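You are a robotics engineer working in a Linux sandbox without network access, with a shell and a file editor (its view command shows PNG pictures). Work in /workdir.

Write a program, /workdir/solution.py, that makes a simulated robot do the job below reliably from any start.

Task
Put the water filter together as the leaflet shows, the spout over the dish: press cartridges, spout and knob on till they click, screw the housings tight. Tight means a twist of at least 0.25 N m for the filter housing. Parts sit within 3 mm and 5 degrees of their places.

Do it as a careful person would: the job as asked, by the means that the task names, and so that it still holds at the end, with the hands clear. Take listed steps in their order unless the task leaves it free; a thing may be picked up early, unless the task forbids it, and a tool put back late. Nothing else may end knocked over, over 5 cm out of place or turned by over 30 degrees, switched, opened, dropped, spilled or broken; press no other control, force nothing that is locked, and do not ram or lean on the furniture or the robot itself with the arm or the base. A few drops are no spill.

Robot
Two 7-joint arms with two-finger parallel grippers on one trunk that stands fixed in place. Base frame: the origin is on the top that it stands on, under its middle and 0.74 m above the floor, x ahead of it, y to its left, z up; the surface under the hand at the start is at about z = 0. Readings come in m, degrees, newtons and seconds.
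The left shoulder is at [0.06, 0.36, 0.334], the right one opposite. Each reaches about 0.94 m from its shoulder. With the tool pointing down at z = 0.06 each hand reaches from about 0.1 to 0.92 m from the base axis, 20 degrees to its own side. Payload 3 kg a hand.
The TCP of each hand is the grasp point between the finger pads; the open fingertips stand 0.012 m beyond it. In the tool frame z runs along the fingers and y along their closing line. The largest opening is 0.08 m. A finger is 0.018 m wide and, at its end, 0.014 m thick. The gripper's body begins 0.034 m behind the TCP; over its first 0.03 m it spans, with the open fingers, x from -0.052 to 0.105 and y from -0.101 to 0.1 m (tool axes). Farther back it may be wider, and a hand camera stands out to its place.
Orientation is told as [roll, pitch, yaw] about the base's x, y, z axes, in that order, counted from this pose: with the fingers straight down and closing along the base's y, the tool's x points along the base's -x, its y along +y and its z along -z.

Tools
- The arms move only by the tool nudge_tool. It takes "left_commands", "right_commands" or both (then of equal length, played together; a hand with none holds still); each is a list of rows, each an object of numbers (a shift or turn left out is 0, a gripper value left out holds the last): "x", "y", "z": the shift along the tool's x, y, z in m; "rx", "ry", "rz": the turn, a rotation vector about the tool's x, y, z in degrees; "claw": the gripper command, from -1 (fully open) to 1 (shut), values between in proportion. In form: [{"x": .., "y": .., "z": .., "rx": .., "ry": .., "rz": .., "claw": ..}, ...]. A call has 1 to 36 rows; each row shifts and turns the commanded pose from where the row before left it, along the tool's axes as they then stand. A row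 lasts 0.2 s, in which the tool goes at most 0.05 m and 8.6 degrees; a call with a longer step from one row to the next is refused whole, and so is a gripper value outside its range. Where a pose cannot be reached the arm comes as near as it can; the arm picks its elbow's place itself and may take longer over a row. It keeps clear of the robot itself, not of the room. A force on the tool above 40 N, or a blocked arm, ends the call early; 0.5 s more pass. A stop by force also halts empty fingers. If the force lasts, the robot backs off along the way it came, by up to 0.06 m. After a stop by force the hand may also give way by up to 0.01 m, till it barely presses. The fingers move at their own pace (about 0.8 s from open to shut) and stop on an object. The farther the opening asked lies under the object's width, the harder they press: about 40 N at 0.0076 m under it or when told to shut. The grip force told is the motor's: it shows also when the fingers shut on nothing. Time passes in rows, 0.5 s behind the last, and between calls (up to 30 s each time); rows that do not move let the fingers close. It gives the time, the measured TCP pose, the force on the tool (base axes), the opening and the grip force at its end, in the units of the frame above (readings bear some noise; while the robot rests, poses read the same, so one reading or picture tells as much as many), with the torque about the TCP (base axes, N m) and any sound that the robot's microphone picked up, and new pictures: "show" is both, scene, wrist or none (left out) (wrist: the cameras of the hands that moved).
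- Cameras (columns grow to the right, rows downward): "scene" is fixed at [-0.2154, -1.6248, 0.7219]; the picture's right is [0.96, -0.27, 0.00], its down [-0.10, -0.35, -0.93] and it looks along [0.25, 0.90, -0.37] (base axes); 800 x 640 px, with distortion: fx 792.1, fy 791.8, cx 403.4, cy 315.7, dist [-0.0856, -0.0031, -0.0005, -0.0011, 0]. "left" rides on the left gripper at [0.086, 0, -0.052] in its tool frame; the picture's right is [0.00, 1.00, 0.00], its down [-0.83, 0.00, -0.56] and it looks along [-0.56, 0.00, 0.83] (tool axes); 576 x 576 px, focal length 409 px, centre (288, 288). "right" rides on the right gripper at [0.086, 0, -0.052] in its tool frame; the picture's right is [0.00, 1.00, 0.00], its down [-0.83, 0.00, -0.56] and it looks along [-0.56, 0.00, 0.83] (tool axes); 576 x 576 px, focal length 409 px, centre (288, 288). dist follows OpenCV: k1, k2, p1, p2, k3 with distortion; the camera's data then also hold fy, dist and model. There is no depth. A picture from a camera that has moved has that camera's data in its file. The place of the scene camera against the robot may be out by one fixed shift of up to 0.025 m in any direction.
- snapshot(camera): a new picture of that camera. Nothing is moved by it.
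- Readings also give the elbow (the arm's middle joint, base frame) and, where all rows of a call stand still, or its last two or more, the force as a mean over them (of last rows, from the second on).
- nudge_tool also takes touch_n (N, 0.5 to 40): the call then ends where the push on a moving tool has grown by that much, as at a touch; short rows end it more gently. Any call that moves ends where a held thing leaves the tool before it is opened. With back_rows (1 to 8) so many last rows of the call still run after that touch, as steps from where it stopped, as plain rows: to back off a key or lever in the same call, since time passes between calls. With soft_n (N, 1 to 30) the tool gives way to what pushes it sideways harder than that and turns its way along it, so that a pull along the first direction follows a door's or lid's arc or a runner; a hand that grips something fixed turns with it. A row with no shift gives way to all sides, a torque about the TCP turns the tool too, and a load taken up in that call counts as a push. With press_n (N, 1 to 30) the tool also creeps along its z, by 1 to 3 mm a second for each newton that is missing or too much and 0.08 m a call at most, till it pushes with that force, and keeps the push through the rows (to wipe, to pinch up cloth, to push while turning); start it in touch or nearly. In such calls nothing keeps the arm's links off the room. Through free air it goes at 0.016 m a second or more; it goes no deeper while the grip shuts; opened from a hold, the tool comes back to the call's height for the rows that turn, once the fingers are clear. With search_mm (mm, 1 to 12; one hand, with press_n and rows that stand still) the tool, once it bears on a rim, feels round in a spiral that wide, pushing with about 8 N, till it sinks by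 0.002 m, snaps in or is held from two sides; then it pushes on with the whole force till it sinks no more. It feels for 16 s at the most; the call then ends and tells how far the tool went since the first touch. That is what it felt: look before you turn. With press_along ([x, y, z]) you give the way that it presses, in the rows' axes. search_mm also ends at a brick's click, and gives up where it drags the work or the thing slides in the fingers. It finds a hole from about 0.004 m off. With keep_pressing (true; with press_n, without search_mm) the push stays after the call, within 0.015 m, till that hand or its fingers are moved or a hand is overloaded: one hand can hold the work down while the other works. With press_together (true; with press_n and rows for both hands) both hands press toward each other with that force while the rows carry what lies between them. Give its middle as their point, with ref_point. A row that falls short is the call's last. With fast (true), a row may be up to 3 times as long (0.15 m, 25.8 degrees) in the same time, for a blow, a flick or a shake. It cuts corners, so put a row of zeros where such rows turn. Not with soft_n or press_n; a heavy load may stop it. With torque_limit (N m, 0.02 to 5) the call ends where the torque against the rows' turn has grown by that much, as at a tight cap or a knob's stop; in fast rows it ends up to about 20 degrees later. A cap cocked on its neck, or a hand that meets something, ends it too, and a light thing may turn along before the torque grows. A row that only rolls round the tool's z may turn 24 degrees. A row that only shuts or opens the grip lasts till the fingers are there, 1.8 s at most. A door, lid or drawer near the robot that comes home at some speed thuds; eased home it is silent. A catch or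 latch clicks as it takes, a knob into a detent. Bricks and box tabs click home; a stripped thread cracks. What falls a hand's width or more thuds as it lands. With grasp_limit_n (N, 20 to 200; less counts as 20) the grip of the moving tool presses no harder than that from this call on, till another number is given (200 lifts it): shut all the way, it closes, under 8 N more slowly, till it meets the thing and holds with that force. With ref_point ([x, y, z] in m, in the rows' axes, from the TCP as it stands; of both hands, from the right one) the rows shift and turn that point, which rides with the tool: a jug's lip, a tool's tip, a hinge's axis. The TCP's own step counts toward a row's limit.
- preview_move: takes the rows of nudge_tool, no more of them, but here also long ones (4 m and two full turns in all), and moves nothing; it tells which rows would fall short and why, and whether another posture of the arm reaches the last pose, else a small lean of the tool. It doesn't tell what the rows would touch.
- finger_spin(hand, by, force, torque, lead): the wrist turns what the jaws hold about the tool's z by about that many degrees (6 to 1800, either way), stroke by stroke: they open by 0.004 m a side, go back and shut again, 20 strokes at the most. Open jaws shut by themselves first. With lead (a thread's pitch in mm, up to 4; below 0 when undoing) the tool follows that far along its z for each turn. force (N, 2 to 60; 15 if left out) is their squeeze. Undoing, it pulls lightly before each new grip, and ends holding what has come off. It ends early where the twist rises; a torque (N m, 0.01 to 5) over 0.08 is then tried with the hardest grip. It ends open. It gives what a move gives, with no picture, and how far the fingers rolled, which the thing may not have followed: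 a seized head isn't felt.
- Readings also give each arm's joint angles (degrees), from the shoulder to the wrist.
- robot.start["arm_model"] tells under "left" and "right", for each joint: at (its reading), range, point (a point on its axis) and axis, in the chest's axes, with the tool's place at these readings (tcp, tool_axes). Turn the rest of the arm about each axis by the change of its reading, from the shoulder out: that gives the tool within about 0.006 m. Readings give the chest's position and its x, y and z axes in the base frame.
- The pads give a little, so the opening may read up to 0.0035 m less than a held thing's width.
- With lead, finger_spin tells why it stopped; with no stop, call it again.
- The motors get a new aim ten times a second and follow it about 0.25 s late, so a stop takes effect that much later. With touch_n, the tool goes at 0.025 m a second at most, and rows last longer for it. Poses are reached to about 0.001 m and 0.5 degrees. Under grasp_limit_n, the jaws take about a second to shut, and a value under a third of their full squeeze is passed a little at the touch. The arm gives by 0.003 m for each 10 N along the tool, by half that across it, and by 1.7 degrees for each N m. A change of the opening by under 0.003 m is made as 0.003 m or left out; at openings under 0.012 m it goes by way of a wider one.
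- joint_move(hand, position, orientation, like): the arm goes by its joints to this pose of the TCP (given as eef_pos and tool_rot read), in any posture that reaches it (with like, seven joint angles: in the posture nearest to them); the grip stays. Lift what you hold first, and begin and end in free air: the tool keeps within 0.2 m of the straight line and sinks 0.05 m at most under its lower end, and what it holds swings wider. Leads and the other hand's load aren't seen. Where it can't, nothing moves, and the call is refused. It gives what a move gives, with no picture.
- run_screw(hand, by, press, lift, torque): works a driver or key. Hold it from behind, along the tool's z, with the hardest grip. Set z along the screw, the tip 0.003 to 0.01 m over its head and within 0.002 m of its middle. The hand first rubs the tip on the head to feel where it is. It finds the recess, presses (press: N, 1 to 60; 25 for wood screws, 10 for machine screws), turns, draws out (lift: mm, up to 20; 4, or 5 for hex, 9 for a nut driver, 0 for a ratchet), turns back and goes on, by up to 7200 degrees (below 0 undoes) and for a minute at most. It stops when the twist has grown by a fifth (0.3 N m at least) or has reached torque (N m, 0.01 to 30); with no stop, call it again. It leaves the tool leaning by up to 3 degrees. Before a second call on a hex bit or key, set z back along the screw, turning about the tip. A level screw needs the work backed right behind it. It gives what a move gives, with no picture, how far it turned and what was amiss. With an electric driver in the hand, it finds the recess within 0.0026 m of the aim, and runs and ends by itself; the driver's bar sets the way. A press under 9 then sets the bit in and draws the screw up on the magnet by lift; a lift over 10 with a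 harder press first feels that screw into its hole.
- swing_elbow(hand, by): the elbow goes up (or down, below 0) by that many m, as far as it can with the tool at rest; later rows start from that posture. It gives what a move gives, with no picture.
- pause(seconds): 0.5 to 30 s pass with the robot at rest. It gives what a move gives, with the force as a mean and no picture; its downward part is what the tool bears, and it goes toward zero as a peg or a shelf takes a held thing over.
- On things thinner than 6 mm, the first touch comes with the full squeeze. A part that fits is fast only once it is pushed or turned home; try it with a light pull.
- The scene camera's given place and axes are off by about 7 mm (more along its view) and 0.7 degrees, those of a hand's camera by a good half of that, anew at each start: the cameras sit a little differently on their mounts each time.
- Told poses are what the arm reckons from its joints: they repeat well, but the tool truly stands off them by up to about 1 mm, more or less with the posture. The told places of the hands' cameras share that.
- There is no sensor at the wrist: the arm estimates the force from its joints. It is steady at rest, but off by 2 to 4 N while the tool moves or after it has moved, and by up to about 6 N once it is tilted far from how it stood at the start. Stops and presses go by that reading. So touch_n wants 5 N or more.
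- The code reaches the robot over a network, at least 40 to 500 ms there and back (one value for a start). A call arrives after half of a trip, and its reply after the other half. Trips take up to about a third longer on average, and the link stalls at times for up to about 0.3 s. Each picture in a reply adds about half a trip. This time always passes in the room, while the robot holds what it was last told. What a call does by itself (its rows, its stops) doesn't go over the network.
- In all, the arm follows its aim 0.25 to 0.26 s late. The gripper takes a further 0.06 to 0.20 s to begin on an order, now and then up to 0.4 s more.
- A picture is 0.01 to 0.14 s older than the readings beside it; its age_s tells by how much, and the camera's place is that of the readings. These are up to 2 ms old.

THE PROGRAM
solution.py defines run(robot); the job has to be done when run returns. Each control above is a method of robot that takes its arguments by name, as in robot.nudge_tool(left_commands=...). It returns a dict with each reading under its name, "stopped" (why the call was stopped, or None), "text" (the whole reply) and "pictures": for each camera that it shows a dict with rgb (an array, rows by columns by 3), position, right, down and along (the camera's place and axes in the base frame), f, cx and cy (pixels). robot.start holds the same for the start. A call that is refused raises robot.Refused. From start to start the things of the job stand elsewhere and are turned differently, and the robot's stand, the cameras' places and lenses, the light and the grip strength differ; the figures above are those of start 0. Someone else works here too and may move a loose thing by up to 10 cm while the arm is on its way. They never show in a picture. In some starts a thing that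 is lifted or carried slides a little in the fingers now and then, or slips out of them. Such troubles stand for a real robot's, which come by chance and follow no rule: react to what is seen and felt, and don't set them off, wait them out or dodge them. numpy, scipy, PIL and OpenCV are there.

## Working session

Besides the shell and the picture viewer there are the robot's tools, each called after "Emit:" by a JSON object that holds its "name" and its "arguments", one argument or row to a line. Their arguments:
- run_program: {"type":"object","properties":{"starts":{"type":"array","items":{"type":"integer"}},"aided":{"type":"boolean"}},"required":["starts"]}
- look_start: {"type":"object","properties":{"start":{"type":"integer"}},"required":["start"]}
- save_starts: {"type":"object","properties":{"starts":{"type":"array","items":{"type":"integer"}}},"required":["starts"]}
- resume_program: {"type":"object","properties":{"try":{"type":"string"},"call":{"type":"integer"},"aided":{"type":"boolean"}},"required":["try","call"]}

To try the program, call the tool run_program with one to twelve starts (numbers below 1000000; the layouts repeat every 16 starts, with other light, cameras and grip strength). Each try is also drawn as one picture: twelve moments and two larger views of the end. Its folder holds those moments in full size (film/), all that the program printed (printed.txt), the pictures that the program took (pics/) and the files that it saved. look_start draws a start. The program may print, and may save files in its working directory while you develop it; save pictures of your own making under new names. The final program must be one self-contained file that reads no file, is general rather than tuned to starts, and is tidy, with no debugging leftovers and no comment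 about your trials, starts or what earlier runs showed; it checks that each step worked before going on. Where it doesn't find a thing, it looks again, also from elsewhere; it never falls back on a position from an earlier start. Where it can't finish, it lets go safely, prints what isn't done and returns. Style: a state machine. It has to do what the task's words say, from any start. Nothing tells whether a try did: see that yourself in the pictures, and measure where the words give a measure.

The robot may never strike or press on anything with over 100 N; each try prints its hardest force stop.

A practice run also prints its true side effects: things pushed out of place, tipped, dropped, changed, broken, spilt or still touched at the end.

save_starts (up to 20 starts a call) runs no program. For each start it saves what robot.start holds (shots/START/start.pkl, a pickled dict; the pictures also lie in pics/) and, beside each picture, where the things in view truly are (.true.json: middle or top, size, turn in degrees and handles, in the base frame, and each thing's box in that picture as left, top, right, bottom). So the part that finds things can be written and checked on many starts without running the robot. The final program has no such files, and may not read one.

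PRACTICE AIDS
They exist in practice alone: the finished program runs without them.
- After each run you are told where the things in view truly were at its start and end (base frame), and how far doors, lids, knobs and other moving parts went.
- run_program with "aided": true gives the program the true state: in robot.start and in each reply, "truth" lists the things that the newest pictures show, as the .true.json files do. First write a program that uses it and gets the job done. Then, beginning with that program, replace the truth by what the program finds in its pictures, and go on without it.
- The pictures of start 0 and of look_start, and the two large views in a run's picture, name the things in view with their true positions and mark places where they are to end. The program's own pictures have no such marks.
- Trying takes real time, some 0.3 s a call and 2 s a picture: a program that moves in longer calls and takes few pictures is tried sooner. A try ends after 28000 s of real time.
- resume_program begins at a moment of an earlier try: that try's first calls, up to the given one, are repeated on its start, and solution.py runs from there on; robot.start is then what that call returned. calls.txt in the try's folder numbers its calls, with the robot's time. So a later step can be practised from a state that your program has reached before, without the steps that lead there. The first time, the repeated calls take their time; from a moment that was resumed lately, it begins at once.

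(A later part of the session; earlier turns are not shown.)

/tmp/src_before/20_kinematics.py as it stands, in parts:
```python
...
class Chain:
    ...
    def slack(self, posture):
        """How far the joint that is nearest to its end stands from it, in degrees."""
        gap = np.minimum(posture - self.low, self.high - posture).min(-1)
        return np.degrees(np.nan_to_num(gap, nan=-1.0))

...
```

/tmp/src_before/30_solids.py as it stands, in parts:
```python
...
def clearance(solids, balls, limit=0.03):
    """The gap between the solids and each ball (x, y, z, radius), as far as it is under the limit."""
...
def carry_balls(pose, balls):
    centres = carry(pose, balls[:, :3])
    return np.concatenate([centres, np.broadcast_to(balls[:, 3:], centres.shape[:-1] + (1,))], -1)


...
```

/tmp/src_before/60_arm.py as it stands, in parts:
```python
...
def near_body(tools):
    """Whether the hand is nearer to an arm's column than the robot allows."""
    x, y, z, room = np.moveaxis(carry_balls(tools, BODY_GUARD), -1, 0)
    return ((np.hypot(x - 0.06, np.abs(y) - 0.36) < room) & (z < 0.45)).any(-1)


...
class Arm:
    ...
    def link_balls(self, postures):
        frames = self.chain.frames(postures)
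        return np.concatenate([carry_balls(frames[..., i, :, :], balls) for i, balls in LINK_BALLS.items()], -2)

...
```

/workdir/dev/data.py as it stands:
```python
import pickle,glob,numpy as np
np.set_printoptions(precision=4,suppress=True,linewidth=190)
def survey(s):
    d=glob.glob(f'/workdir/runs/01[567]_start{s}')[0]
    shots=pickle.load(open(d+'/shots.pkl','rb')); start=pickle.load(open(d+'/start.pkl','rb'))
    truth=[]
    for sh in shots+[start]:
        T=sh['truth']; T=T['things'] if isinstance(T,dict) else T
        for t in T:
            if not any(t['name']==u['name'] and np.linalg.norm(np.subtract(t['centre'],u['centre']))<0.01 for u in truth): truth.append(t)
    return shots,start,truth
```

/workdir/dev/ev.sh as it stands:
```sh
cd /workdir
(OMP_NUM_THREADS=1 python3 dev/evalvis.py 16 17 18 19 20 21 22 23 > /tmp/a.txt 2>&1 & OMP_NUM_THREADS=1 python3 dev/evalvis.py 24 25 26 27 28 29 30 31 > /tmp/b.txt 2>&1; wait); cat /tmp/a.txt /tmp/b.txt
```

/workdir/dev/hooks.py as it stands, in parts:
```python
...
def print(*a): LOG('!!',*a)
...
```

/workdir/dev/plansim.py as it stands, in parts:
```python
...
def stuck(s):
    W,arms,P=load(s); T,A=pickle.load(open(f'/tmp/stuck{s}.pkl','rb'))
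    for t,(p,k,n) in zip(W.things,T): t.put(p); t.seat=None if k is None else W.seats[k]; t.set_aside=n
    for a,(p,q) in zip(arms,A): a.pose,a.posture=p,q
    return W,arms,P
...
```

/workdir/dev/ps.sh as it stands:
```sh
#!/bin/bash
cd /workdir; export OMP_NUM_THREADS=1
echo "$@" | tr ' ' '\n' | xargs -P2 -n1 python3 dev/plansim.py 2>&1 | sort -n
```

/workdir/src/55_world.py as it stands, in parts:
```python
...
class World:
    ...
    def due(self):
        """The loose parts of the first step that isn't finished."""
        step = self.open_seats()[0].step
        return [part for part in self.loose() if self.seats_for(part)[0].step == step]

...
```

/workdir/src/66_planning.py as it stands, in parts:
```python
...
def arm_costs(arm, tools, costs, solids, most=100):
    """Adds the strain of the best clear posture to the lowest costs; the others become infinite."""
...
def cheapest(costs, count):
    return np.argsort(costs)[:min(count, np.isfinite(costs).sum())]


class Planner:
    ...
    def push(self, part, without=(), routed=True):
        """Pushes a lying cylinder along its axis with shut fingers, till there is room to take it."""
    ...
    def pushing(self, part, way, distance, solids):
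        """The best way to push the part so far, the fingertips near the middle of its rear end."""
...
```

```bash
cd /workdir; cat dev/hooks.py dev/plansim.py dev/why.py; (bash dev/ev.sh 2>&1 | cut -c1-220)
```

```text
# ---- development hooks ----
import pickle, time, traceback, builtins
_log=open('log.txt','w'); _J={'n':0,'clock':0,'calls':0,'truth':None,'state':''}
def LOG(*a): _log.write(' '.join(str(x) for x in a)+'\n'); _log.flush()
def mm(v): return '('+' '.join('%.1f'%x for x in np.ravel(v)*1000)+')'
np.set_printoptions(suppress=True)
MOST_SETBACKS=20
def print(*a): LOG('!!',*a)
_read=Arm.read
def read(self,reply):
    _J['clock']=reply.get('clock',0); t=reply.get('text','')
    if reply.get('stopped') and 'as much as was asked' not in reply['stopped']: LOG('   stopped:',reply['stopped'][:160])
    if 'heard' in t: LOG('   '+t[t.index('heard'):].split('\n')[0][:80])
    _J['last']=reply
    return _read(self,reply)
Arm.read=read
def look(self):
    r=self.robot.snapshot(camera=self.hand); p=r['pictures'][self.hand]; v=View(p,self.camera,self.pose,self.width); v.n=_J['n']=_J['n']+1
    job=_J['job']; T=r.get('truth'); _J['truth']=T['things'] if isinstance(T,dict) else T
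    pickle.dump(dict(pic={**p,'rgb':cv2.imencode('.png',np.asarray(p['rgb'],np.uint8))[1]},hand=self.hand,tool=self.pose,width=self.width,error=self.camera.error,state=_J['state'],
        things=[t.pose for t in job.world.things],seats=[None if t.seat is None else job.world.seats.index(t.seat) for t in job.world.things],hold=job.hold,place=job.place,
        part=job.plan and job.world.things.index(job.plan.part),truth=_J['truth'],arms=[(a.pose,a.posture) for a in job.arms]),open('view%03d.pkl'%v.n,'wb'))
    return v
Arm.look=look
_fit=fit
def fit(shape,pose,views,solids,freedom,frame=None,search=0.006):
    out,sup=_fit(shape,pose,views,solids,freedom,frame,search)
    if _J['state']=='align':
        F=np.eye(4) if frame is None else frame; c=lambda P: carry(P,shape.middle[None])[0]; tr=''
        if _J['truth'] and shape is not BASE:
            t=min(_J['truth'],key=lambda t: length(np.array(t['centre'])-c(out))); tr='truth-fit '+mm(np.array(t['centre'])-c(out))
        if shape is not BASE or sup<0.6 or length(c(out)-c(pose))>0.0008: LOG('   v%s fit %s d%s rot%s sup %.2f'%(views[0].n if views else '-',shape.name[:5],mm((c(out)-c(pose))@F[:3,:3]),np.degrees(Rotation.from_matrix(F[:3,:3].T@out[:3,:3]@pose[:3,:3].T@F[:3,:3]).as_rotvec()).round().astype(int),sup),tr)
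    return out,sup
def _wrap(cls,name,after):
    f=getattr(cls,name)
    def g(self,*a,**k):
        r=f(self,*a,**k); after(self,r,*a,**k); return r
    setattr(cls,name,g)
_wrap(Arm,'feel',lambda s,r,pose,*a,**k: LOG('   feel off',mm(origin(s.pose)-origin(pose))) if _J['state']!='approach' and not (_J['state']=='fit' and pose[2,3]-_J['job'].goal[2,3]>0.02) or r>0.002 else None)
_wrap(Arm,'press',lambda s,r,f,**k: LOG('   press',f,k or '','h %.1f'%(1000*_J['job'].height()),r[r.find('since the first')-20:].split('\n')[0] if k else ''))
_wrap(Arm,'grip',lambda s,r,w: LOG('   width %.4f'%s.width) if w==0 else None)
_wrap(Arm,'hop',lambda s,r,p,q: LOG('   hop err',np.degrees(np.abs(s.posture-q)).max().round()))
_wrap(World,'orient',lambda s,r,p,v: LOG('   orient %s %.2f'%(p.shape.name[:5],r)) if p.shape not in(RING,SPOUT) and r<1 and (len(v)==1 or abs(r)<1) else None)
_wrap(Job,'screw_tight',lambda s,r: LOG('   screwed h %.1f'%(1000*s.height()),[l for l in _J['last']['text'].split('\n') if 'roll' in l or 'twist' in l][:1]))
def _settled(s,r,thing,pose,views,state='check'):
    if _J['state']!=state: return
    c=lambda P: carry(P,thing.shape.middle[None])[0]; tr=''
    if _J['truth']: tr='truth-fit '+mm(min((np.array(t['centre'])-c(r[0]) for t in _J['truth']),key=length))
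    LOG('   v%d %s d%s turn %.0f sup %.2f'%(views[0].n,state[:5],mm(c(r[0])-c(pose)),np.degrees(np.arccos(np.clip(r[0][:3,2]@pose[:3,2],-1,1))),r[1]),tr)
_wrap(World,'settle',_settled); _wrap(World,'refit',lambda *a: _settled(*a,'approach'))
def _plan(s,p):
    if p is None: return LOG('NO PLAN')
    d='%s %s at %s'%(p.arm.hand,p.part.shape.name,p.part.middle.round(3))
    if isinstance(p,Tamp): LOG('PLAN %.0fs tamp'%_J['clock'],d)
    elif isinstance(p,Push): LOG('PLAN %.0fs push'%_J['clock'],d,p.offset.round(3),p.tool[:3,2].round(2))
    else: LOG('PLAN %.0fs'%_J['clock'],d,'grip z%.0f tilt %.0f'%(p.grip.tool[2,3]*1000,math.degrees(math.acos(np.clip(-p.grip.tool[2,2],-1,1)))),'-> seat' if p.target.seat else '-> up' if upright(p.target.places[0]) else '-> lie')
_wrap(Planner,'next_plan',_plan)
def _surveyed(s,r):
    LOG('SURVEYED',[x.shape.name[:5] for x in s.world.seats[3:6]],'missing',[t.shape.name for t in s.world.things if t.pose is None],'base',None if s.world.base.pose is None else mm(origin(s.world.base.pose)),[mm(origin(a.camera.error)) for a in s.arms])
_wrap(Job,'survey',_surveyed)
def _sb(s,r,trouble,state):
    if s.arm and _J['state']!='check': LOG('   (v%d in %s)'%(s.arm.look().n,_J['state']))
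_wrap(Job,'setback',_sb)
def in_reach(self,poses,*onward):
    marks=np.unique(np.linspace(0,len(poses)-1,24).round().astype(int)); P=np.array([*poses[marks],*onward])
    t=self.robot.preview_move(**{f"{self.hand}_commands":self.rows(P)})['text']
    if 'every row is in reach' in t: return True
    _J['pv']=_J.get('pv',0)+1; pickle.dump((self.hand,self.posture,P,t),open('preview%d.pkl'%_J['pv'],'wb'))
    LOG('   preview',_J['pv'],'of',len(P),t[:230].replace('\n',' ')); return False
Arm.in_reach=in_reach
for _s in State:
    if _s is not State.END:
        def _mk(name,f):
            def g(self):
                _J['state']=name
                if name in('recover','look_again','leave','survey'): LOG(name.upper())
                return f(self)
            return g
        setattr(Job,_s.name.lower(),_mk(_s.name.lower(),getattr(Job,_s.name.lower())))
def run(robot):
    _J['job']=job=Job(robot); t=time.time(); pickle.dump({k:v for k,v in robot.start.items() if k!='pictures'},open('start.pkl','wb'))
    try: job.run()
    except Exception: LOG(traceback.format_exc()); builtins.print('CRASH',traceback.format_exc()[-300:])
    builtins.print('setbacks',job.setbacks,'open',len(job.world.open_seats()))
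    LOG('END clock %.0f real %.0f'%(_J['clock'],time.time()-t))
import sys; sys.path.insert(0,'/workdir/dev')
from lib import *
import time,pickle
class R: pass
def load(s):
    shots,start,truth=survey(s); r=R(); r.start=start
    arms=[Arm(r,h) for h in('left','right')]
    for a in arms:
        a.pose=a.park; Q=a.chain.solve(a.park); a.posture=Q[a.chain.strain(Q).argmin()]
    W=World()
    for th,p in zip(W.things,pickle.load(open(f'/workdir/dev/world{s}.pkl','rb'))): th.put(p)
    t=[t for t in truth if 'dish' in t['name']][0]
    W.parts[-2].put(shift(*t['centre'][:2]))
    return W,arms,Planner(W,arms)
def dump(s,W,arms):
    pickle.dump(([(t.pose,None if t.seat is None else W.seats.index(t.seat),t.set_aside) for t in W.things],[(a.pose,a.posture) for a in arms]),open(f'/tmp/stuck{s}.pkl','wb'))
def stuck(s):
    W,arms,P=load(s); T,A=pickle.load(open(f'/tmp/stuck{s}.pkl','rb'))
    for t,(p,k,n) in zip(W.things,T): t.put(p); t.seat=None if k is None else W.seats[k]; t.set_aside=n
    for a,(p,q) in zip(arms,A): a.pose,a.posture=p,q
    return W,arms,P
def top(W,extra=(),sc=700):
    im=np.full((int(0.9*sc),int(1.3*sc),3),255,np.uint8)
    px=lambda P: np.round(np.stack([(0.65-P[:,1])*sc,(0.8-P[:,0])*sc],-1)).astype(np.int32)
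    for s in TRUNK: cv2.polylines(im,[cv2.convexHull(px(s.corners))],True,(150,150,150),1)
    col={'red':(0,0,255),'green':(0,160,0),'blue':(255,0,0),'white':(0,160,200),'black':(0,0,0),'busy':(128,0,128),'wood':(0,100,150)}
    for t in W.things:
        for s in t.solids: cv2.polylines(im,[cv2.convexHull(px(s.corners))],True,col[t.shape.cue],1,cv2.LINE_AA)
        if t in W.parts and t.pose is not None: cv2.circle(im,tuple(px(origin(t.pose)[None])[0]),2,(0,0,255),-1)
    for B in extra:
        for b,q in zip(B,px(B)): cv2.circle(im,tuple(q),max(1,int(b[3]*sc)),(0,140,255),1,cv2.LINE_AA)
    return im
def sim(s,verbose=False):
    W,arms,P=load(s); log=[]; t0=time.time(); worst=0
    def settle(a,posture,frm,to): a.posture=a.chain.follow(posture,line(frm,to,0.02))[-1]; a.pose=to
    while W.open_seats() and len(log)<45:
        t=time.time(); plan=P.next_plan(); worst=max(worst,time.time()-t)
        if not plan: log.append('STUCK '+','.join(p.shape.name for p in W.due())); dump(s,W,arms); break
        a=plan.arm; part=plan.part; tag=a.hand[0].upper()+part.shape.name[:2]
        for o in arms:
            if o is not a and length(origin(o.pose)-origin(o.park))>0.05:
                rt=P.route(o,o.park,o.park,hand_balls(0.08),P.solids())
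                if rt is None: log.append('NOPARK'); dump(s+100,W,arms); Q=o.chain.solve(o.park); o.posture=Q[o.chain.strain(Q).argmin()]
                else: o.posture=rt.posture
                o.pose=o.park
        if plan.route.hop is not None: tag+='^'
        if isinstance(plan,Push):
            part.put(moved(part.pose,plan.offset-0.006*unit(plan.offset))); part.set_aside+=1
            settle(a,plan.route.posture,plan.tool,moved(plan.tool,plan.offset+APPROACH*UP)); log.append(tag+'>push%.0f'%(length(plan.offset)*1000)); continue
        pick=plan.tool; settle(a,plan.route.posture,pick,moved(pick,APPROACH*UP))
        sol=P.solids(part); hold=plan.grip.tool
        found=P.carry_route(a,part,hold,plan.grip,plan.target,P.placings(a,part,hold,plan.grip,plan.target,sol),sol)
        if not found: log.append(tag+' NOCARRY'); break
        place,rt=found
        if rt.hop is not None: tag+='~'
        settle(a,rt.posture,place@hold,backed(place@hold,0.05))
        was=upright(part.pose)
        if plan.target.seat: part.seat=plan.target.seat; part.put(W.seat_pose(part.seat)); tag+='!'
        else:
            part.put(place)
            if upright(place) and not was: tag+='|'
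            else: tag+='>aside'; part.set_aside+=1
        if verbose: print(tag,'grip',origin(hold).round(3),'tilt',round(math.degrees(math.acos(-hold[2,2]))),'cost %.1f'%plan.grip.cost,'open %.3f'%plan.opening,'to',origin(place).round(2),'route %.1f %.1f'%(plan.route.cost,rt.cost),'top %.2f'%max(l[:,2,3].max() for l in rt.legs),'q',np.degrees(a.posture).round())
        log.append(tag)
    print(s-16,'%.0fs/%.0f'%(time.time()-t0,worst),len(log),' '.join(log),flush=True)
    return W,arms,P
if __name__=='__main__':
    v='-v' in sys.argv
    for s in [int(x) for x in sys.argv[1:] if x!='-v']: sim(s+16,v)
import sys; sys.path.insert(0,'/workdir/dev')
from plansim import *
def why(P,part,target,without=()):
    sol=P.solids(part,*without); grips=[g for g in GRIPS[part.shape] if g.fits or not target.seat]
    pk=P.picks(part,grips,sol)
    if not pk: print('  no picks'); return
    for a in P.arms:
        c=arm_costs(a,pk[1],pk[3],sol,250); out=[]
        for i in sorted(set(pk[0][np.isfinite(c)])):
            g=grips[i]; pl=P.placings(a,part,g.tool,g,target,sol); cc=np.where(pk[0]==i,c,np.inf); k=cc.argmin()
            rt=P.route(a,moved(pk[1][k],APPROACH*UP),pk[1][k],hand_balls(pk[2][k]),sol+part.solids) if np.isfinite(pl).any() else 0
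            out.append('%.0f/%d f%.1f p%.1f %s'%(g.tool[2,3]*1000,round(math.degrees(math.acos(-g.tool[2,2]))),cc[k],pl.min(),'' if rt==0 else 'R' if rt else 'noR'))
        print('  ',a.hand,len(pk[0]),' | '.join(out[:10]))
if __name__=='__main__':
    ims=[]
    for s in sys.argv[1:]:
        W,arms,P=stuck(int(s)+16); ims.append(top(W,sc=600))
        for part in W.due():
            print(s,part.shape.name,part.middle.round(3),part.pose[:3,2].round(2),'overlap %.4f'%W.overlap(part,part.pose))
            T=P.at_seat(W.seats_for(part)[0]) if upright(part.pose) else P.on_table(part,[(UPRIGHT,0)],0.065,P.solids(part))
            why(P,part,T)
    tile(ims,2)
16 11s le 1.1 80|sp 1.7 89|ho 1.2 91 e1.7|ho 1.3 89 e5.1|ho 1.8 79 e1.6|kn 1.2 85 e5.5|wh 2.0 88 e2.3|bl 1.8 93 e5.1|gr 1.1 92 e1.7|di 1.5 63 e1.4|sp 1.5 62
17 8s le 1.7 76|sp 0.3 96|ho 0.2 85 e3.2|ho 1.1 86 e2.9|ho 1.3 88 e0.6|kn 0.5 85 e6.0|wh 0.7 94 e1.2|bl 0.6 90 e2.1|gr 0.5 80 e1.7|di 0.7 68 e2.7|sp 2.1 49
18 10s le 1.7 73|sp 1.2 89|ho 0.7 78 e4.2|ho 1.4 87 e0.6|ho 1.0 80 e3.3|kn 1.2 74 e3.0|wh 1.1 88 e1.2|bl 1.2 69 e4.0|gr 1.2 82 e3.1|di 1.6 65 e4.2|sp 1.0 42
19 10s le 1.5 82|sp 0.8 96|ho 0.7 89 e5.1|ho 1.7 88 e3.4|ho 1.1 90 e4.2|kn 1.2 85 e2.4|wh 1.5 92 e1.0|bl 1.3 93 e5.6|gr 0.6 93 e3.3|di 0.5 56 e2.7|sp 2.0 48
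20 8s le 1.7 79|sp 0.3 87|ho 0.8 85 e1.2|ho 1.5 87 e1.7|ho 1.4 89 e3.9|kn 1.0 83 e6.3|wh 1.2 90 e1.5|bl 1.1 93 e4.1|gr 1.0 93 e3.3|di 0.2 68 e3.3|sp 0.4 53
21 8s le 2.1 76|sp 1.0 95|ho 1.6 91 e0.6|ho 1.5 80 e1.7|ho 1.3 85 e0.7|kn 1.1 81 e4.0|wh 9.2 65 e0.8|bl 1.6 93 e1.5|gr 0.9 80 e1.2|di 1.5 65 e4.4|sp 3.1 46
22 9s le 1.5 82|sp 0.1 94|ho 0.9 92 e3.4|ho 0.2/1 85 e3.4|ho 0.4 93 e3.1|kn 0.5 80 e4.3|wh 0.7 97 e2.4|bl 0.4 98 e3.3|gr 0.6 97 e3.2|di 0.4 66 e4.7|sp 1.7 66
23 9s le 2.7 81|sp 1.7 94|ho 0.8 88 e5.4|ho 1.4 82 e1.8|ho 1.7 90 e4.9|kn 1.2 81 e6.0|wh 1.8 84 e2.8|bl 2.1 90 e2.2|gr 1.3 79 e2.2|di 1.3 55 e1.9|sp 3.1 45
24 9s le 0.8 82|sp 0.2 80|ho 0.6 92 e5.7|ho 0.4 88 e5.7|ho 0.6 95 e3.7|kn 0.3 84 e5.1|wh 0.5 90 e1.4|bl 0.5 82 e4.4|gr 0.5 92 e2.4|di 1.3 56 e2.4|sp 0.5 47
25 8s le 1.2 82|sp 0.2 98|ho 0.2 85 e6.3|ho 0.4 87 e3.7|ho 1.0 87 e1.2|kn 0.6 80 e1.1|wh 0.2 96 e2.7|bl 0.7 95 e3.2|gr 0.4 91 e3.9|di 0.1 61 e3.5|sp 2.0/-2 60
26 12s le 6.6 62|sp 0.7 99|ho 0.6 83 e5.0|ho 0.8 93 e2.8|ho 1.6 66 e-1.7|kn 1.0 79 e3.5|wh 0.5 91 e1.5|bl 1.0 93 e3.3|gr 0.8 90 e4.3|di 7.8/5 55 e5.7|sp 0.6 41
27 8s le 1.3 82|sp 0.8 80|ho 0.8 93 e6.1|ho 0.7 93 e4.3|ho 0.4 91 e4.0|kn 0.8 81 e4.9|wh 0.6 92 e1.2|bl 0.9 96 e3.2|gr 0.7 95 e5.9|di 0.5 62 e3.7|sp 1.5 48
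28 8s le 1.5 80|sp 1.0 91|ho 1.2 92 e1.7|ho 0.1 86 e3.8|ho 0.1 81 e3.2|kn 0.8 91 e4.6|wh 1.0 95 e2.2|bl 0.2 94 e5.4|gr 0.6 95 e4.7|di 0.9 70 e3.4|sp 1.1 69
29 8s le 1.2 81|sp 0.7 88|ho 0.3 88 e2.8|ho 0.4 91 e4.8|ho 0.8 89 e0.6|kn 0.4 81 e4.4|wh 0.8 91 e0.1|bl 0.6 92 e1.2|gr 0.3 93 e0.7|di 0.9 66 e4.3|sp 2.0/-4 46
30 9s le 1.4 76|sp 1.1 92|ho 0.9 89 e5.9|ho 0.6 92 e3.5|ho 0.2 85 e5.0|kn 0.9 88 e6.3|wh 0.9 90 e2.5|bl 0.6 90 e4.5|gr 0.3 92 e3.0|di 0.8 58 e1.2|sp 1.4 42
31 8s le 2.0 72|sp 0.3 88|ho 0.3 92 e4.1|ho 0.9 93 e1.6|ho 0.2 95 e3.7|kn 0.5 81 e5.0|wh 0.4 91 e2.5|bl 0.9 89 e0.6|gr 0.8 94 e4.9|di 1.0 51 e2.1|sp 0.4 63
```

```bash
cd /workdir; cat src/40_vision.py; bash dev/ps.sh 0 1 2 3 5 7 8 9 11 12 13 14 15 | cut -c1-330
```

```text
# ---------------------------------------------------------------------------
# Pictures, and fitting the outlines of known shapes to their edges.
# ---------------------------------------------------------------------------
GREY = (1 / 3, 1 / 3, 1 / 3)
RIPPLE = "ripple"


class Camera:
    """A hand's camera; error is its true pose as seen from its told one."""

    MOUNT = make_pose([0.086, 0, -0.052], np.array([[0, 1, 0], [-0.8264, 0, -0.563], [-0.563, 0, 0.8264]]).T)

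    def __init__(self):
        self.error = np.eye(4)
        self.calibrated = False


class View:
    """One picture of a hand's camera."""

    def __init__(self, picture, camera, tool, width):
        axes = np.array([picture["right"], picture["down"], picture["along"]]).T
        self.told = make_pose(picture["position"], Rotation.from_matrix(axes).as_matrix())
        self.camera, self.tool = camera, tool
        self.focal, self.centre = picture["f"], np.array([picture["cx"], picture["cy"]]) - 0.5
        self.rgb = np.asarray(picture["rgb"], np.uint8)
        self.size = np.array(self.rgb.shape[1::-1])
        self.fingers = [finger.placed(tool) for finger in fingers(width)]
        self.channels, self.masks = {}, {}

    @property
    def pose(self):
        return self.told @ self.camera.error

    def project(self, points):
        local = carry(invert(self.pose), points)
        return local[..., :2] / np.maximum(local[..., 2:], 1e-3) * self.focal + self.centre

    def shows(self, points, solids):
        """Which points lie in the picture with nothing in front of them."""
        pixels, eye = self.project(points), origin(self.pose)
        shown = ((pixels > 3) & (pixels < self.size - 4)).all(-1)
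        low, high = np.minimum(points.min(0), eye), np.maximum(points.max(0), eye)
        for solid in solids:
            if (solid.low < high).all() and (solid.high > low).all():
                shown &= ~solid.hides(eye, points)
        return shown & (sample(self.finger_mask, pixels) < 0.5)

    def paint(self, solids, margin=0):
        """A mask of the pixels that the solids cover."""
        mask = np.zeros(self.rgb.shape[:2], np.uint8)
        for solid in solids:
            if (carry(invert(self.pose), solid.corners)[:, 2] > 0.005).any():
                corners = np.clip(self.project(solid.corners), -3e4, 3e4)
                cv2.fillConvexPoly(mask, cv2.convexHull(np.round(corners).astype(np.int32)), 1)
        return cv2.dilate(mask, np.ones((2 * margin + 1,) * 2, np.uint8))

    @property
    def finger_mask(self):
        margin = 15 if self.camera.calibrated else 35
        if margin not in self.masks:
            self.masks[margin] = self.paint(self.fingers, margin)
        return self.masks[margin]

    @cached_property
    def balanced(self):
        """The picture with the colour cast taken out, judged by its nearly grey pixels."""
        rgb = self.rgb.astype(np.float32)
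        pixels = rgb[::6, ::6].reshape(-1, 3) + 1
        grey = pixels[(pixels.min(1) > 0.72 * pixels.max(1)) & (pixels.max(1) < 245) & (pixels.min(1) > 25)]
        cast = np.median(grey / grey.mean(1, keepdims=True), 0) if len(grey) > 50 else np.ones(3)
        return cv2.GaussianBlur(rgb / cast.astype(np.float32), (0, 0), 0.7)

    def channel(self, mix):
        if mix not in self.channels:
            self.channels[mix] = self.ripple() if mix is RIPPLE else self.balanced @ np.float32(mix)
        return self.channels[mix]

    def ripple(self):
        """From 0 on plain ground to 100 where the brightness changes within a few millimetres."""
        grey, scale = np.log(self.channel(GREY) + 15), self.focal / max(origin(self.pose)[2], 0.2)
        change = np.abs(grey - cv2.GaussianBlur(grey, (0, 0), 0.0018 * scale))
        return 100 * ramp(cv2.GaussianBlur(change, (0, 0), 0.0012 * scale), 0.015, 0.06)


def ramp(value, low, high):
    return np.clip((value - low) / (high - low), 0, 1)


def sample(image, pixels):
    return map_coordinates(image, [pixels[..., 1], pixels[..., 0]], order=1, mode="nearest", output=np.float32)


def trace(corners, spacing, closed=True):
    """Points and directions along a polygon."""
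    corners = np.asarray(corners, float)
    corners = np.vstack([corners, corners[:1]]) if closed else corners
    sides = np.diff(corners, axis=0)
    ends = np.concatenate([[0], np.cumsum(length(sides))])
    count = max(4, round(ends[-1] / spacing))
    marks = (np.arange(count) + 0.5) * ends[-1] / count
    index = np.searchsorted(ends, marks) - 1
    return corners[index] + unit(sides)[index] * (marks - ends[index])[:, None], unit(sides)[index]


def joined(traces):
    return tuple(np.vstack(column) for column in zip(*traces))


@dataclass
class Edges:
    """Where the edges of a picture lie against the expected outline."""
    points: np.ndarray
    pulls: np.ndarray
    offsets: np.ndarray
    found: np.ndarray

    def rows(self, frame):
        """How the offsets depend on a small motion of the points, given in the frame's axes."""
        pulls = self.pulls @ frame[:3, :3]
        return np.hstack([pulls, np.cross(carry(invert(frame), self.points), pulls)])

    def weights(self, reach):
        return self.found / (1 + (self.offsets / max(0.6, reach / 4)) ** 2)


def visible_outline(view, shape, pose, solids):
    """The shape's edge points in view, their pixels, their outward directions in the picture, and which of them are creases."""
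    eye = carry(invert(pose), origin(view.pose)[None])[0]
    outline = shape.outline(eye)
    points, directions = joined([outline] + shape.creases(eye))
    points, directions = carry(pose, points), directions @ pose[:3, :3].T
    shown = np.flatnonzero(view.shows(points, solids))
    points, directions = points[shown], directions[shown]
    pixels = view.project(points)
    return points, pixels, unit(view.project(points + 1e-4 * directions) - pixels)[:, ::-1] * [1, -1], shown >= len(outline[0])


def best_slip(view, shape, pose, reach):
    """The shift of the picture that lays the most edges on the shape's outline."""
    _, pixels, normals, _ = visible_outline(view, shape, pose, [])
    smooth = cv2.GaussianBlur(view.channel(GREY), (0, 0), 1.0)
    slopes = np.pad(np.stack(np.gradient(smooth)[::-1], -1), [(reach, reach), (reach, reach), (0, 0)])
    votes = np.zeros((2 * reach + 1,) * 2)
    for (column, row), normal in zip(np.round(pixels).astype(int), normals):
        votes += np.minimum(np.abs(slopes[row:row + len(votes), column:column + len(votes)] @ normal), 12)
    return np.array(np.unravel_index(votes.argmax(), votes.shape))[::-1] - reach


def falls(image, across, along):
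    """How the image falls over 2 pixels, along each row of spots across an edge."""
    profiles = sum(sample(image, across + side * along[:, None]) for side in (-1.5, 0, 1.5)) / 3
    return profiles[:, :-4] - profiles[:, 4:]


def outermost(fall, strongest, contrast):
    """The last clear peak in each row: on a mirroring thing, the stronger ones may be reflections."""
    peaks = (fall > 1.5 * contrast) & (fall > 0.15 * fall.max(1, keepdims=True))
    peaks[:, 1:] &= fall[:, 1:] >= fall[:, :-1]
    return np.where(peaks.any(1), fall.shape[1] - 1 - peaks[:, ::-1].argmax(1), strongest)


def find_edges(view, shape, pose, solids, reach, slip=(0, 0)):
    """Searches across the shape's outline, up to reach pixels to either side."""
    points, pixels, normals, creased = visible_outline(view, shape, pose, solids)
    steps = np.arange(-reach - 1.5, reach + 1.6, 0.5)
    along = normals[:, ::-1] * [1, -1]
    across = pixels[:, None] + slip + normals[:, None] * steps[:, None]
    fall, steps = falls(view.channel(shape.mix), across, along), steps[2:-2]
    fall = fall if shape.signed else np.abs(fall)
    if creased.any():
        fall[creased] = np.maximum(np.abs(fall[creased]), np.abs(falls(view.channel(GREY), across[creased], along[creased])))
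    best = (fall * (1 - 0.4 * (steps / steps[-1]) ** 2)).argmax(1)
    if shape.shiny:
        best = outermost(fall, best, shape.contrast)
    peak = fall[np.arange(len(best)), best]
    shares = np.maximum(fall - 0.7 * peak[:, None], 0) * (np.abs(steps - steps[best, None]) < 1.6)
    offsets = (shares * steps).sum(1) / (shares.sum(1) + 1e-9) + normals @ slip
    found = np.clip(peak / shape.contrast - 0.5, 0, 1) * (best > 0) * (best < len(steps) - 1)
    pulls = np.stack([((view.project(points + 1e-5 * axis) - pixels) * normals).sum(1) / 1e-5
                      for axis in np.eye(3)], -1)
    return Edges(points, pulls, offsets, found)


def fit(shape, pose, views, solids, freedom, frame=None, search=0.006):
    """Moves the shape onto its edges in the views.

    Freedom tells how far it may shift (m) and turn (rad) along the axes of the frame.
    Returns the pose and the share of the outline in view that is borne out by edges.
    """
    frame = shift(*carry(pose, shape.middle[None])[0]) if frame is None else frame
    motion, stiffness = np.zeros(6), np.diag(1 / np.square(freedom))
    for share in (1, 0.7, 0.5, 0.3, 0.2, 0.1, 0.1):
        now = frame @ small_motion(motion) @ invert(frame) @ pose
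        matrix, pull, borne, total = stiffness.copy(), -stiffness @ motion, 0, 0
        for view in views:
            scale = view.focal / length(origin(now) - origin(view.pose))
            reach = max(2.0, max(share * search, 1.5 * shape.tolerance) * scale)
            edges = find_edges(view, shape, now, solids, reach)
            rows, weights = edges.rows(frame), edges.weights(reach) / 4
            matrix += rows.T @ (rows * weights[:, None])
            pull += rows.T @ (edges.offsets * weights)
            borne += (edges.found * (np.abs(edges.offsets) < max(1.2, shape.tolerance * scale))).sum()
            total += len(edges.points)
        motion += np.linalg.solve(matrix, pull)
    return frame @ small_motion(motion) @ invert(frame) @ pose, borne / max(total, 20)
0 29s/3 19 Lse^! Lse! Rse>aside Rse! Rsp>aside Rbl>aside Lbl| Lbl! Lwh>aside Lwh| Rwh! Rgr^>aside Rgr| Rgr! Rho| Rho! Lho| Lho! STUCK housing
1 16s/2 21 Rse! Rse! Rse! Lwh^| Lwh! Lgr>aside Lgr| Lgr! Lbl>aside Lbl| Lbl! Lho| Lho! Lho^~| Lho! Lho| Lho! Ldi! Rsp| Rsp^! Rkn!
2 17s/3 22 Rse! Rse! Rse! Lbl>push211 Lgr>push231 Lgr| Lgr! Lbl| Lbl! Lwh| Lwh! Rho| Rho! Rho| Rho! Lho>aside Lho| Lho! Ldi! Lsp^| Lsp! Rkn!
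3 16s/2 22 Rse! Lse! Rse! Rho>push71 Lgr| Lgr! Rwh| Rwh! Rbl>aside Lbl| Lbl! Lho| Lho! Lho| Rho! Rho^>aside Rho~| Rho! Rdi! Lsp| Lsp! Lkn!
5 42s/16 23 Lse! Rse! Rse! Rwh>aside Lho>aside Lgr>push131 Rwh| Rwh! Lgr| Rgr! Lbl| Lbl! Lho^| Lho! Lho| Lho! Lho| Lho! Ldi^! Lsp| Lsp! Lkn>aside Rkn!
7 20s/3 23 Rse! Lse! Lse! Lbl| Lbl! Lwh>aside Lwh| Lwh! Rgr^>aside Rgr| Rgr! Rho| Rho! Rho>aside Lho| Lho! Lho>aside Lho| Lho! Rdi! Rsp| Rsp^! Lkn^!
8 34s/18 23 Rse! Lse! Lse! Lbl>aside Lwh>push131 Rgr| Lgr! Lbl| Lbl! Lho>push51 Lwh| Lwh^! Lho| Lho^! Lho| Rho! Lho| Lho! Ldi>aside Ldi! Rsp| Rsp! Rkn^!
9 17s/3 23 Lse! Rse! Rsp>aside Rse! Lwh| Lwh! Rbl| Lbl! Lgr>aside Lgr| Lgr! Lho| Lho! Rho>aside Rho| Rho! Rho>aside Lho| Rho! Rdi! Rsp^| Rsp! Rkn!
11 55s/20 23 Lse! Lse! Lse! Lkn>aside Lgr>aside Lho>aside Lwh>push131 Lgr! Lbl| Lbl! Lwh>aside Lwh| Lwh! Rho| Rho! Lho| Rho! Lho| Lho! Ldi! Lsp| Lsp! Lkn!
12 16s/2 21 Lse! Rse! Rsp>aside Rse! Lbl| Lbl! Lwh| Lwh! Lgr>aside Lgr| Lgr! Lho| Rho! Lho| Lho! Rho^>aside Rho| Rho! Ldi^! Rsp! Lkn!
13 25s/4 24 Rse! Rse! Rse! Rho^>aside Lbl>aside Lbl| Lbl! Lwh>aside Lwh| Lwh! Lgr>aside Lgr| Lgr! Lho^| Lho! Lho^| Lho! Lho| Lho! Ldi^! Lsp>aside Lsp| Lsp! Lkn!
14 18s/3 21 Rse! Lse! Rse^! Lwh| Rwh! Rgr>aside Lgr| Lgr! Lho>aside Lbl| Lbl! Lho| Lho! Rho| Rho^! Rho^~| Lho! Rdi! Lsp| Rsp! Rkn!
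15 15s/1 22 Rse! Lse! Rsp>aside Rse! Rkn>aside Lgr| Lgr! Lbl^| Lbl^! Lwh>aside Lwh| Lwh! Lho| Lho! Lho| Rho! Rho^~| Rho! Rdi! Rsp| Rsp! Rkn!
```

```bash
cd /workdir; cat dev/lib.py | head -40; python3 dev/why.py 0
```

```text
import sys,glob,os
sys.path.insert(0,'/workdir/dev')
from data import *
for f in sorted(glob.glob('/workdir/src/*.py')): exec(compile(open(f).read(),f,'exec'))
def tool_of(st,h): return make_pose(st[h+'_eef_pos'],Rotation.from_euler('xyz',st[h+'_tool_rot'],degrees=True).as_matrix())@TOOL_DOWN
def views_of(shots,cams=None):
    cams=cams or {'left':Camera(),'right':Camera()}; out=[]
    for sh in shots:
        h,p=next(iter(sh['pictures'].items())); v=View(p,cams[h],tool_of(sh['state'],h),sh['state'][h+'_width']); v.hand=h; out.append(v)
    return out,cams
def crop(v,c,half,scale,pts=(),cols=((0,0,255),(0,255,255),(0,255,0),(255,0,255))):
    u=v.project(np.array([c],float))[0]; M=np.array([[-scale,0,(u[0]+half)*scale],[0,-scale,(u[1]+half)*scale]])
    im=cv2.warpAffine(v.rgb[...,::-1].copy(),M,(int(2*half*scale),)*2,flags=cv2.INTER_CUBIC)
    for P,col in zip(pts,cols):
        if len(P):
            for q in v.project(P)@M[:,:2].T+M[:,2]:
                if np.abs(q).max()<1e4: cv2.circle(im,tuple(np.round(q*16).astype(int)),10,col,-1,cv2.LINE_AA,4)
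    return im
def tile(ims,cols,out='/workdir/v/a.png'):
    H=max(a.shape[0] for a in ims);W=max(a.shape[1] for a in ims); o=np.zeros((H*((len(ims)+cols-1)//cols),W*cols,3),np.uint8)
    for i,a in enumerate(ims):
        if a.ndim==2: a=cv2.cvtColor(np.clip(a*255,0,255).astype(np.uint8),cv2.COLOR_GRAY2BGR)
        o[i//cols*H:i//cols*H+a.shape[0],i%cols*W:i%cols*W+a.shape[1]]=a
    cv2.imwrite(out,o)
def calibrated(s):
    import pickle
    cal=pickle.load(open('/workdir/dev/cal.pkl','rb'))
    shots,start,truth=survey(s); views,cams=views_of(shots)
    for h in cams: cams[h].error=cal[s][1][h]; cams[h].calibrated=True
    return views,cal[s][0],truth,start,shots
def wire(v,solids,im=None,col=(0,255,255)):
    im=v.rgb[...,::-1].copy() if im is None else im
    for s in solids:
        if (carry(invert(v.pose),s.corners)[:,2]>0.01).all():
            cv2.polylines(im,[cv2.convexHull(np.round(v.project(s.corners)).astype(np.int32))],True,col,1,cv2.LINE_AA)
    return im
0 housing [0.083 0.218 0.028] [-0.99  0.15 -0.  ] overlap 0.0000
   left 10 
   right 10 
```

View /workdir/v/a.png

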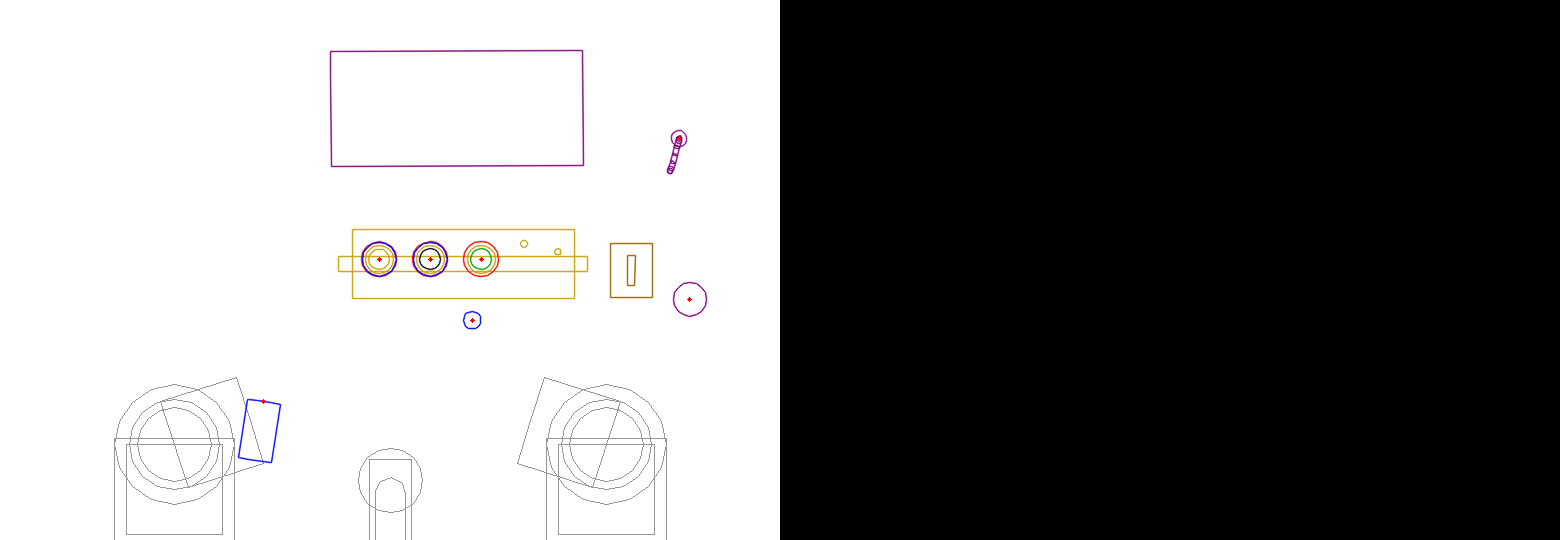

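```bash
cd /workdir; cat > /tmp/t.py <<'P'
import sys; sys.path.insert(0,'/workdir/dev')
from plansim import *
import plansim,lib
W,arms,P=stuck(16); part=W.due()[0]
G=Planner.pushing.__globals__
_p=Planner.pushing
def p(self,part,way,distance,solids):
    r=_p(self,part,way,distance,solids); print('pushing',way.round(2),round(distance,3),r is not None); return r
Planner.pushing=p
_w=Planner.ways_to
def w(self,arms,tools,costs,rise,width,solids):
    print(' finite',np.isfinite(costs).sum(),'near body',(near_body(tools)&np.isfinite(costs)).sum())
    for a in arms:
        c=arm_costs(a,tools,costs,solids); print('  ',a.hand,[(round(c[i],1),tools[i,:3,2].round(2).tolist()) for i in cheapest(c,4)])
    for x in _w(self,arms,tools,costs,rise,width,solids): print('  routed'); yield x
Planner.ways_to=w
print(P.push(part) is not None)
P
python3 /tmp/t.py
```

```text
 finite 2 near body 0
   left []
   right []
pushing [ 0.99 -0.15  0.  ] 0.045 False
 finite 2 near body 0
   left []
   right [(np.float64(2.2), [0.35, 0.35, -0.87])]
pushing [ 1.  0. -0.] 0.045 False
False
```

```bash
cd /workdir; cat src/20_kinematics.py src/30_solids.py | grep -v '^$' | head -150; cat >> /tmp/t.py <<'P'
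_f=G['follow_clear']
def fc(arm,posture,paths,balls,solids,margins,wanted=-1.0):
    q,c=_f(arm,posture,paths,balls,solids,margins,wanted)
    sl=arm.chain.slack(q).min(-1); gaps=clearance(solids,carry_balls(paths,balls)).min(-1)-margins; lg=clearance(solids,arm.link_balls(np.nan_to_num(q))).min(-1)
    print('    fc',paths.shape[:2],'slack',sl.round(),'j4',q[...,3].max(-1).round(2),'nb',near_body(paths).sum(-1),'gap',gaps.min(-1).round(3),gaps.argmin(-1),'link',lg.min(-1).round(3)); return q,c
G['follow_clear']=fc
P.push(part)
P
python3 /tmp/t.py | tail -8 | cut -c1-260
```

```text
# ---------------------------------------------------------------------------
# Kinematics of one arm.
# ---------------------------------------------------------------------------
class Chain:
    """Forward and inverse kinematics. Postures are seven joint angles in radians."""
    LINKS = [shift(a) @ turn(0, twist) @ shift(z=d) for a, d, twist in (
        (0, 0, 0), (0, 0, -90), (0, 0.316, 90), (0.0825, 0, 90), (-0.0825, 0.384, -90), (0, 0, 90), (0.088, 0, 90))]
    TOOL = shift(z=0.207) @ turn(2, 180)
    ZERO = np.radians([0, 0, 0, 0, 0, 180, 0])
    def __init__(self, model, chest):
        self.shoulder = np.array(model["point"][0]) + chest
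        side = np.sign(model["axis"][0][2])
        self.sign = np.array([side, 1, side, -1, side, -1, side])
        ends = self.posture(np.array(model["range"]).T)
        self.low, self.high = ends.min(0), ends.max(0)
    def posture(self, readings):
        return np.radians(readings) * self.sign + self.ZERO
    def readings(self, posture):
        return np.degrees((posture - self.ZERO) * self.sign)
    def frames(self, posture):
        """The poses of the seven links and of the tool."""
        joints = spin(2, posture)
        frames = [shift(*self.shoulder)]
        for i, link in enumerate(self.LINKS):
            frames.append(frames[-1] @ link @ joints[..., i, :, :])
        return np.stack(frames[1:] + [frames[-1] @ self.TOOL], -3)
    def tool(self, posture):
        return self.frames(posture)[..., -1, :, :]
    def slack(self, posture):
        """How far the joint that is nearest to its end stands from it, in degrees."""
        gap = np.minimum(posture - self.low, self.high - posture).min(-1)
        return np.degrees(np.nan_to_num(gap, nan=-1.0))
    def strain(self, posture):
        """Small for relaxed postures, infinite for those out of range."""
        share = (2 * posture - self.low - self.high) / (self.high - self.low)
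        strain = (share ** 2 * [1, 0.3, 2, 0.2, 1, 0.2, 0.3]).sum(-1)
        strain += 50 * (np.maximum(np.abs(share) - 0.8, 0) ** 2).sum(-1)
        strain += 20 * np.maximum(posture[..., 3] + 0.9, 0) ** 2 + 5 * np.maximum(np.abs(posture[..., 4]) - 1.6, 0) ** 2
        return np.where((self.slack(posture) > 3) & (posture[..., 3] < -0.6), strain, np.inf)
    def solve(self, pose, samples=40):
        """Postures that reach the pose, for evenly spaced angles of the last joint (nan where none)."""
        last = np.linspace(self.low[6], self.high[6], samples + 2)[1:-1]
        wrist = (pose @ invert(self.TOOL))[..., None, :, :] @ spin(2, -last) @ invert(self.LINKS[6])
        reach = np.einsum("...ji,...j->...i", wrist[..., :3, :3], self.shoulder - origin(wrist))
        upper, fore = complex(-0.0825, -0.316), complex(-0.0825, 0.384)
        with np.errstate(invalid="ignore"):
            cosine = (abs(upper) ** 2 + abs(fore) ** 2 - length(reach) ** 2) / (2 * abs(upper * fore))
            elbow = wrap(np.angle(upper / fore) + np.arccos(cosine))
            span = upper * np.exp(-1j * elbow) - fore
            roll = np.arcsin(reach[..., 2] / span.real)
        postures = []
        for fifth in (roll, wrap(np.pi - roll)):
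            sixth = np.arctan2(span.imag, span.real * np.cos(fifth)) - np.arctan2(reach[..., 1], reach[..., 0])
            lower = (self.LINKS[3] @ spin(2, elbow) @ self.LINKS[4] @ spin(2, fifth) @ self.LINKS[5] @ spin(2, sixth))
            ball = wrist[..., :3, :3] @ np.swapaxes(lower[..., :3, :3], -1, -2)
            for way in (1, -1):
                postures.append(np.stack(np.broadcast_arrays(
                    np.arctan2(way * ball[..., 1, 2], way * ball[..., 0, 2]),
                    way * np.arccos(np.clip(ball[..., 2, 2], -1, 1)),
                    np.arctan2(way * ball[..., 2, 1], -way * ball[..., 2, 0]),
                    elbow, fifth, sixth % (2 * np.pi), last), -1))
        return np.concatenate(postures, -2)
    def follow(self, posture, poses):
        """The postures along a row of poses when the joints move as little as they can (nan where they fail)."""
        trail = []
        for goal in np.moveaxis(poses, -3, 0):
            for _ in range(4):
                frames = self.frames(posture)
                tool, axes = frames[..., -1, :, :], frames[..., :7, :3, 2]
                twist = np.cross(tool[..., :3, :3], goal[..., :3, :3], axis=-2).sum(-1) / 2
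                error = np.concatenate([origin(goal) - origin(tool), twist], -1)
                levers = origin(tool)[..., None, :] - origin(frames)[..., :7, :]
                effect = np.concatenate([np.cross(axes, levers), axes], -1)
                square = np.swapaxes(effect, -1, -2) @ effect + 1e-5 * np.eye(6)
                posture = posture + np.clip((effect @ np.linalg.solve(square, error[..., None]))[..., 0], -0.4, 0.4)
                if not (length(error) > 0.02).any():
                    break
            trail.append(np.where(length(error)[..., None] < 0.03, posture, np.nan))
        return np.stack(trail, -2)
# ---------------------------------------------------------------------------
# Convex solids: what the hands keep clear of and what hides things in pictures.
# ---------------------------------------------------------------------------
class Solid:
    def __init__(self, corners, planes=None):
        self.corners = np.asarray(corners, float)
        if planes is None:
            planes = np.unique(ConvexHull(self.corners).equations.round(7), axis=0)
        self.planes = planes
        self.low, self.high = self.corners.min(0), self.corners.max(0)
    def placed(self, pose):
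        return Solid(carry(pose, self.corners), self.planes @ invert(pose))
    def distance(self, points):
        """Never more than the true distance; below zero inside."""
        return (points @ self.planes[:, :3].T + self.planes[:, 3]).max(-1)
    def hides(self, eye, points, slack=0.003):
        rays = points - eye
        rate = rays @ self.planes[:, :3].T
        crossing = -(self.planes[:, :3] @ eye + self.planes[:, 3]) / np.where(np.abs(rate) < 1e-12, 1e-12, rate)
        enters = np.where(rate < 0, crossing, 0).max(1)
        leaves = np.where(rate >= 0, crossing, np.inf).min(1)
        return (enters < leaves) & (enters < 1 - slack / length(rays))
def circle(x, y, z, radius, count=24):
    angle = np.arange(count) * 2 * np.pi / count
    return np.stack([x + radius * np.cos(angle), y + radius * np.sin(angle), np.full(count, float(z))], -1)
def box(xs, ys, zs):
    return Solid(list(itertools.product(xs, ys, zs)))
def post(x, y, bottom, top, radius, sides=16):
    return Solid(np.vstack([circle(x, y, z, radius, sides) for z in (bottom, top)]))
def rod(start, end, radius):
    along = unit(np.subtract(end, start))
    across = unit(np.cross(along, [0.1, 1.0, 0.0]))
    section = circle(0, 0, 0, radius, 8) @ np.array([across, np.cross(along, across), along])
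    return Solid(np.vstack([section + start, section + end]))
def clearance(solids, balls, limit=0.03):
    """The gap between the solids and each ball (x, y, z, radius), as far as it is under the limit."""
    flat = balls.reshape(-1, 4)
    gaps = np.full(len(flat), limit)
    lows, highs = (flat[:, :3] - flat[:, 3:] - limit).T.copy(), (flat[:, :3] + flat[:, 3:] + limit).T.copy()
    least, most = np.nanmin(lows, 1, initial=np.inf), np.nanmax(highs, 1, initial=-np.inf)
    for solid in solids:
        if (least > solid.high).any() or (most < solid.low).any():
            continue
        near = np.flatnonzero((lows[2] < solid.high[2]) & (lows[1] < solid.high[1]) & (highs[1] > solid.low[1]))
        near = near[(lows[0, near] < solid.high[0]) & (highs[0, near] > solid.low[0])]
        gaps[near] = np.minimum(gaps[near], solid.distance(flat[near, :3]) - flat[near, 3])
    return gaps.reshape(balls.shape[:-1])
def balls_at(xs, ys, zs, radius):
    return np.stack(grid(np.atleast_1d(xs), np.atleast_1d(ys), np.atleast_1d(zs), [radius]), -1)
def carry_balls(pose, balls):
    centres = carry(pose, balls[:, :3])
    return np.concatenate([centres, np.broadcast_to(balls[:, 3:], centres.shape[:-1] + (1,))], -1)
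FINGER = np.array([(x, y, z) for x in (-0.009, 0.009)
                   for y, z in ((0, 0.012), (0.014, 0.012), (0.015, -0.004), (0.027, -0.034), (0, -0.034))])
def fingers(width):
    """Both fingers as solids in the tool frame."""
    return [Solid((FINGER + [0, width / 2, 0]) * [1, side, 1]) for side in (1, -1)]
 finite 2 near body 0
   left []
   right [(np.float64(2.2), [0.35, 0.35, -0.87])]
    fc (5, 64) slack [20. 21. 23. 25. 25.] j4 [-2.08 -2.21 -2.22 -2.21 -2.2 ] nb [0 0 0 0 0] gap [-0.048 -0.046 -0.037 -0.021 -0.004] [51 51 51 51 52] link [-0.032 -0.078 -0.065 -0.056 -0.062]
    fc (5, 64) slack [-166. -213. -211. -211. -213.] j4 [-1.64 -2.08 -2.07 -2.08 -2.  ] nb [0 0 0 0 0] gap [-0.048 -0.046 -0.037 -0.021 -0.004] [51 51 51 51 52] link [-0.084 -0.067 -0.063 -0.074 -0.073]
    fc (1, 10) slack [46.] j4 [-2.23] nb [0] gap [0.032] [0] link [0.03]
    fc (8, 16) slack [ 36.  36.  26.  12.  -7. -72. -69. -63.] j4 [-2.11 -2.14 -2.17 -2.19 -2.2  -2.21 -2.22 -2.21] nb [0 0 0 0 0 0 0 0] gap [-0.004 -0.004 -0.004 -0.004 -0.004 -0.004 -0.004 -0.004] [13 13 13 13 13 13 13 13] link [-0.033 -0.043 -0.06  -0.068 -
pushing [ 1.  0. -0.] 0.045 False
```

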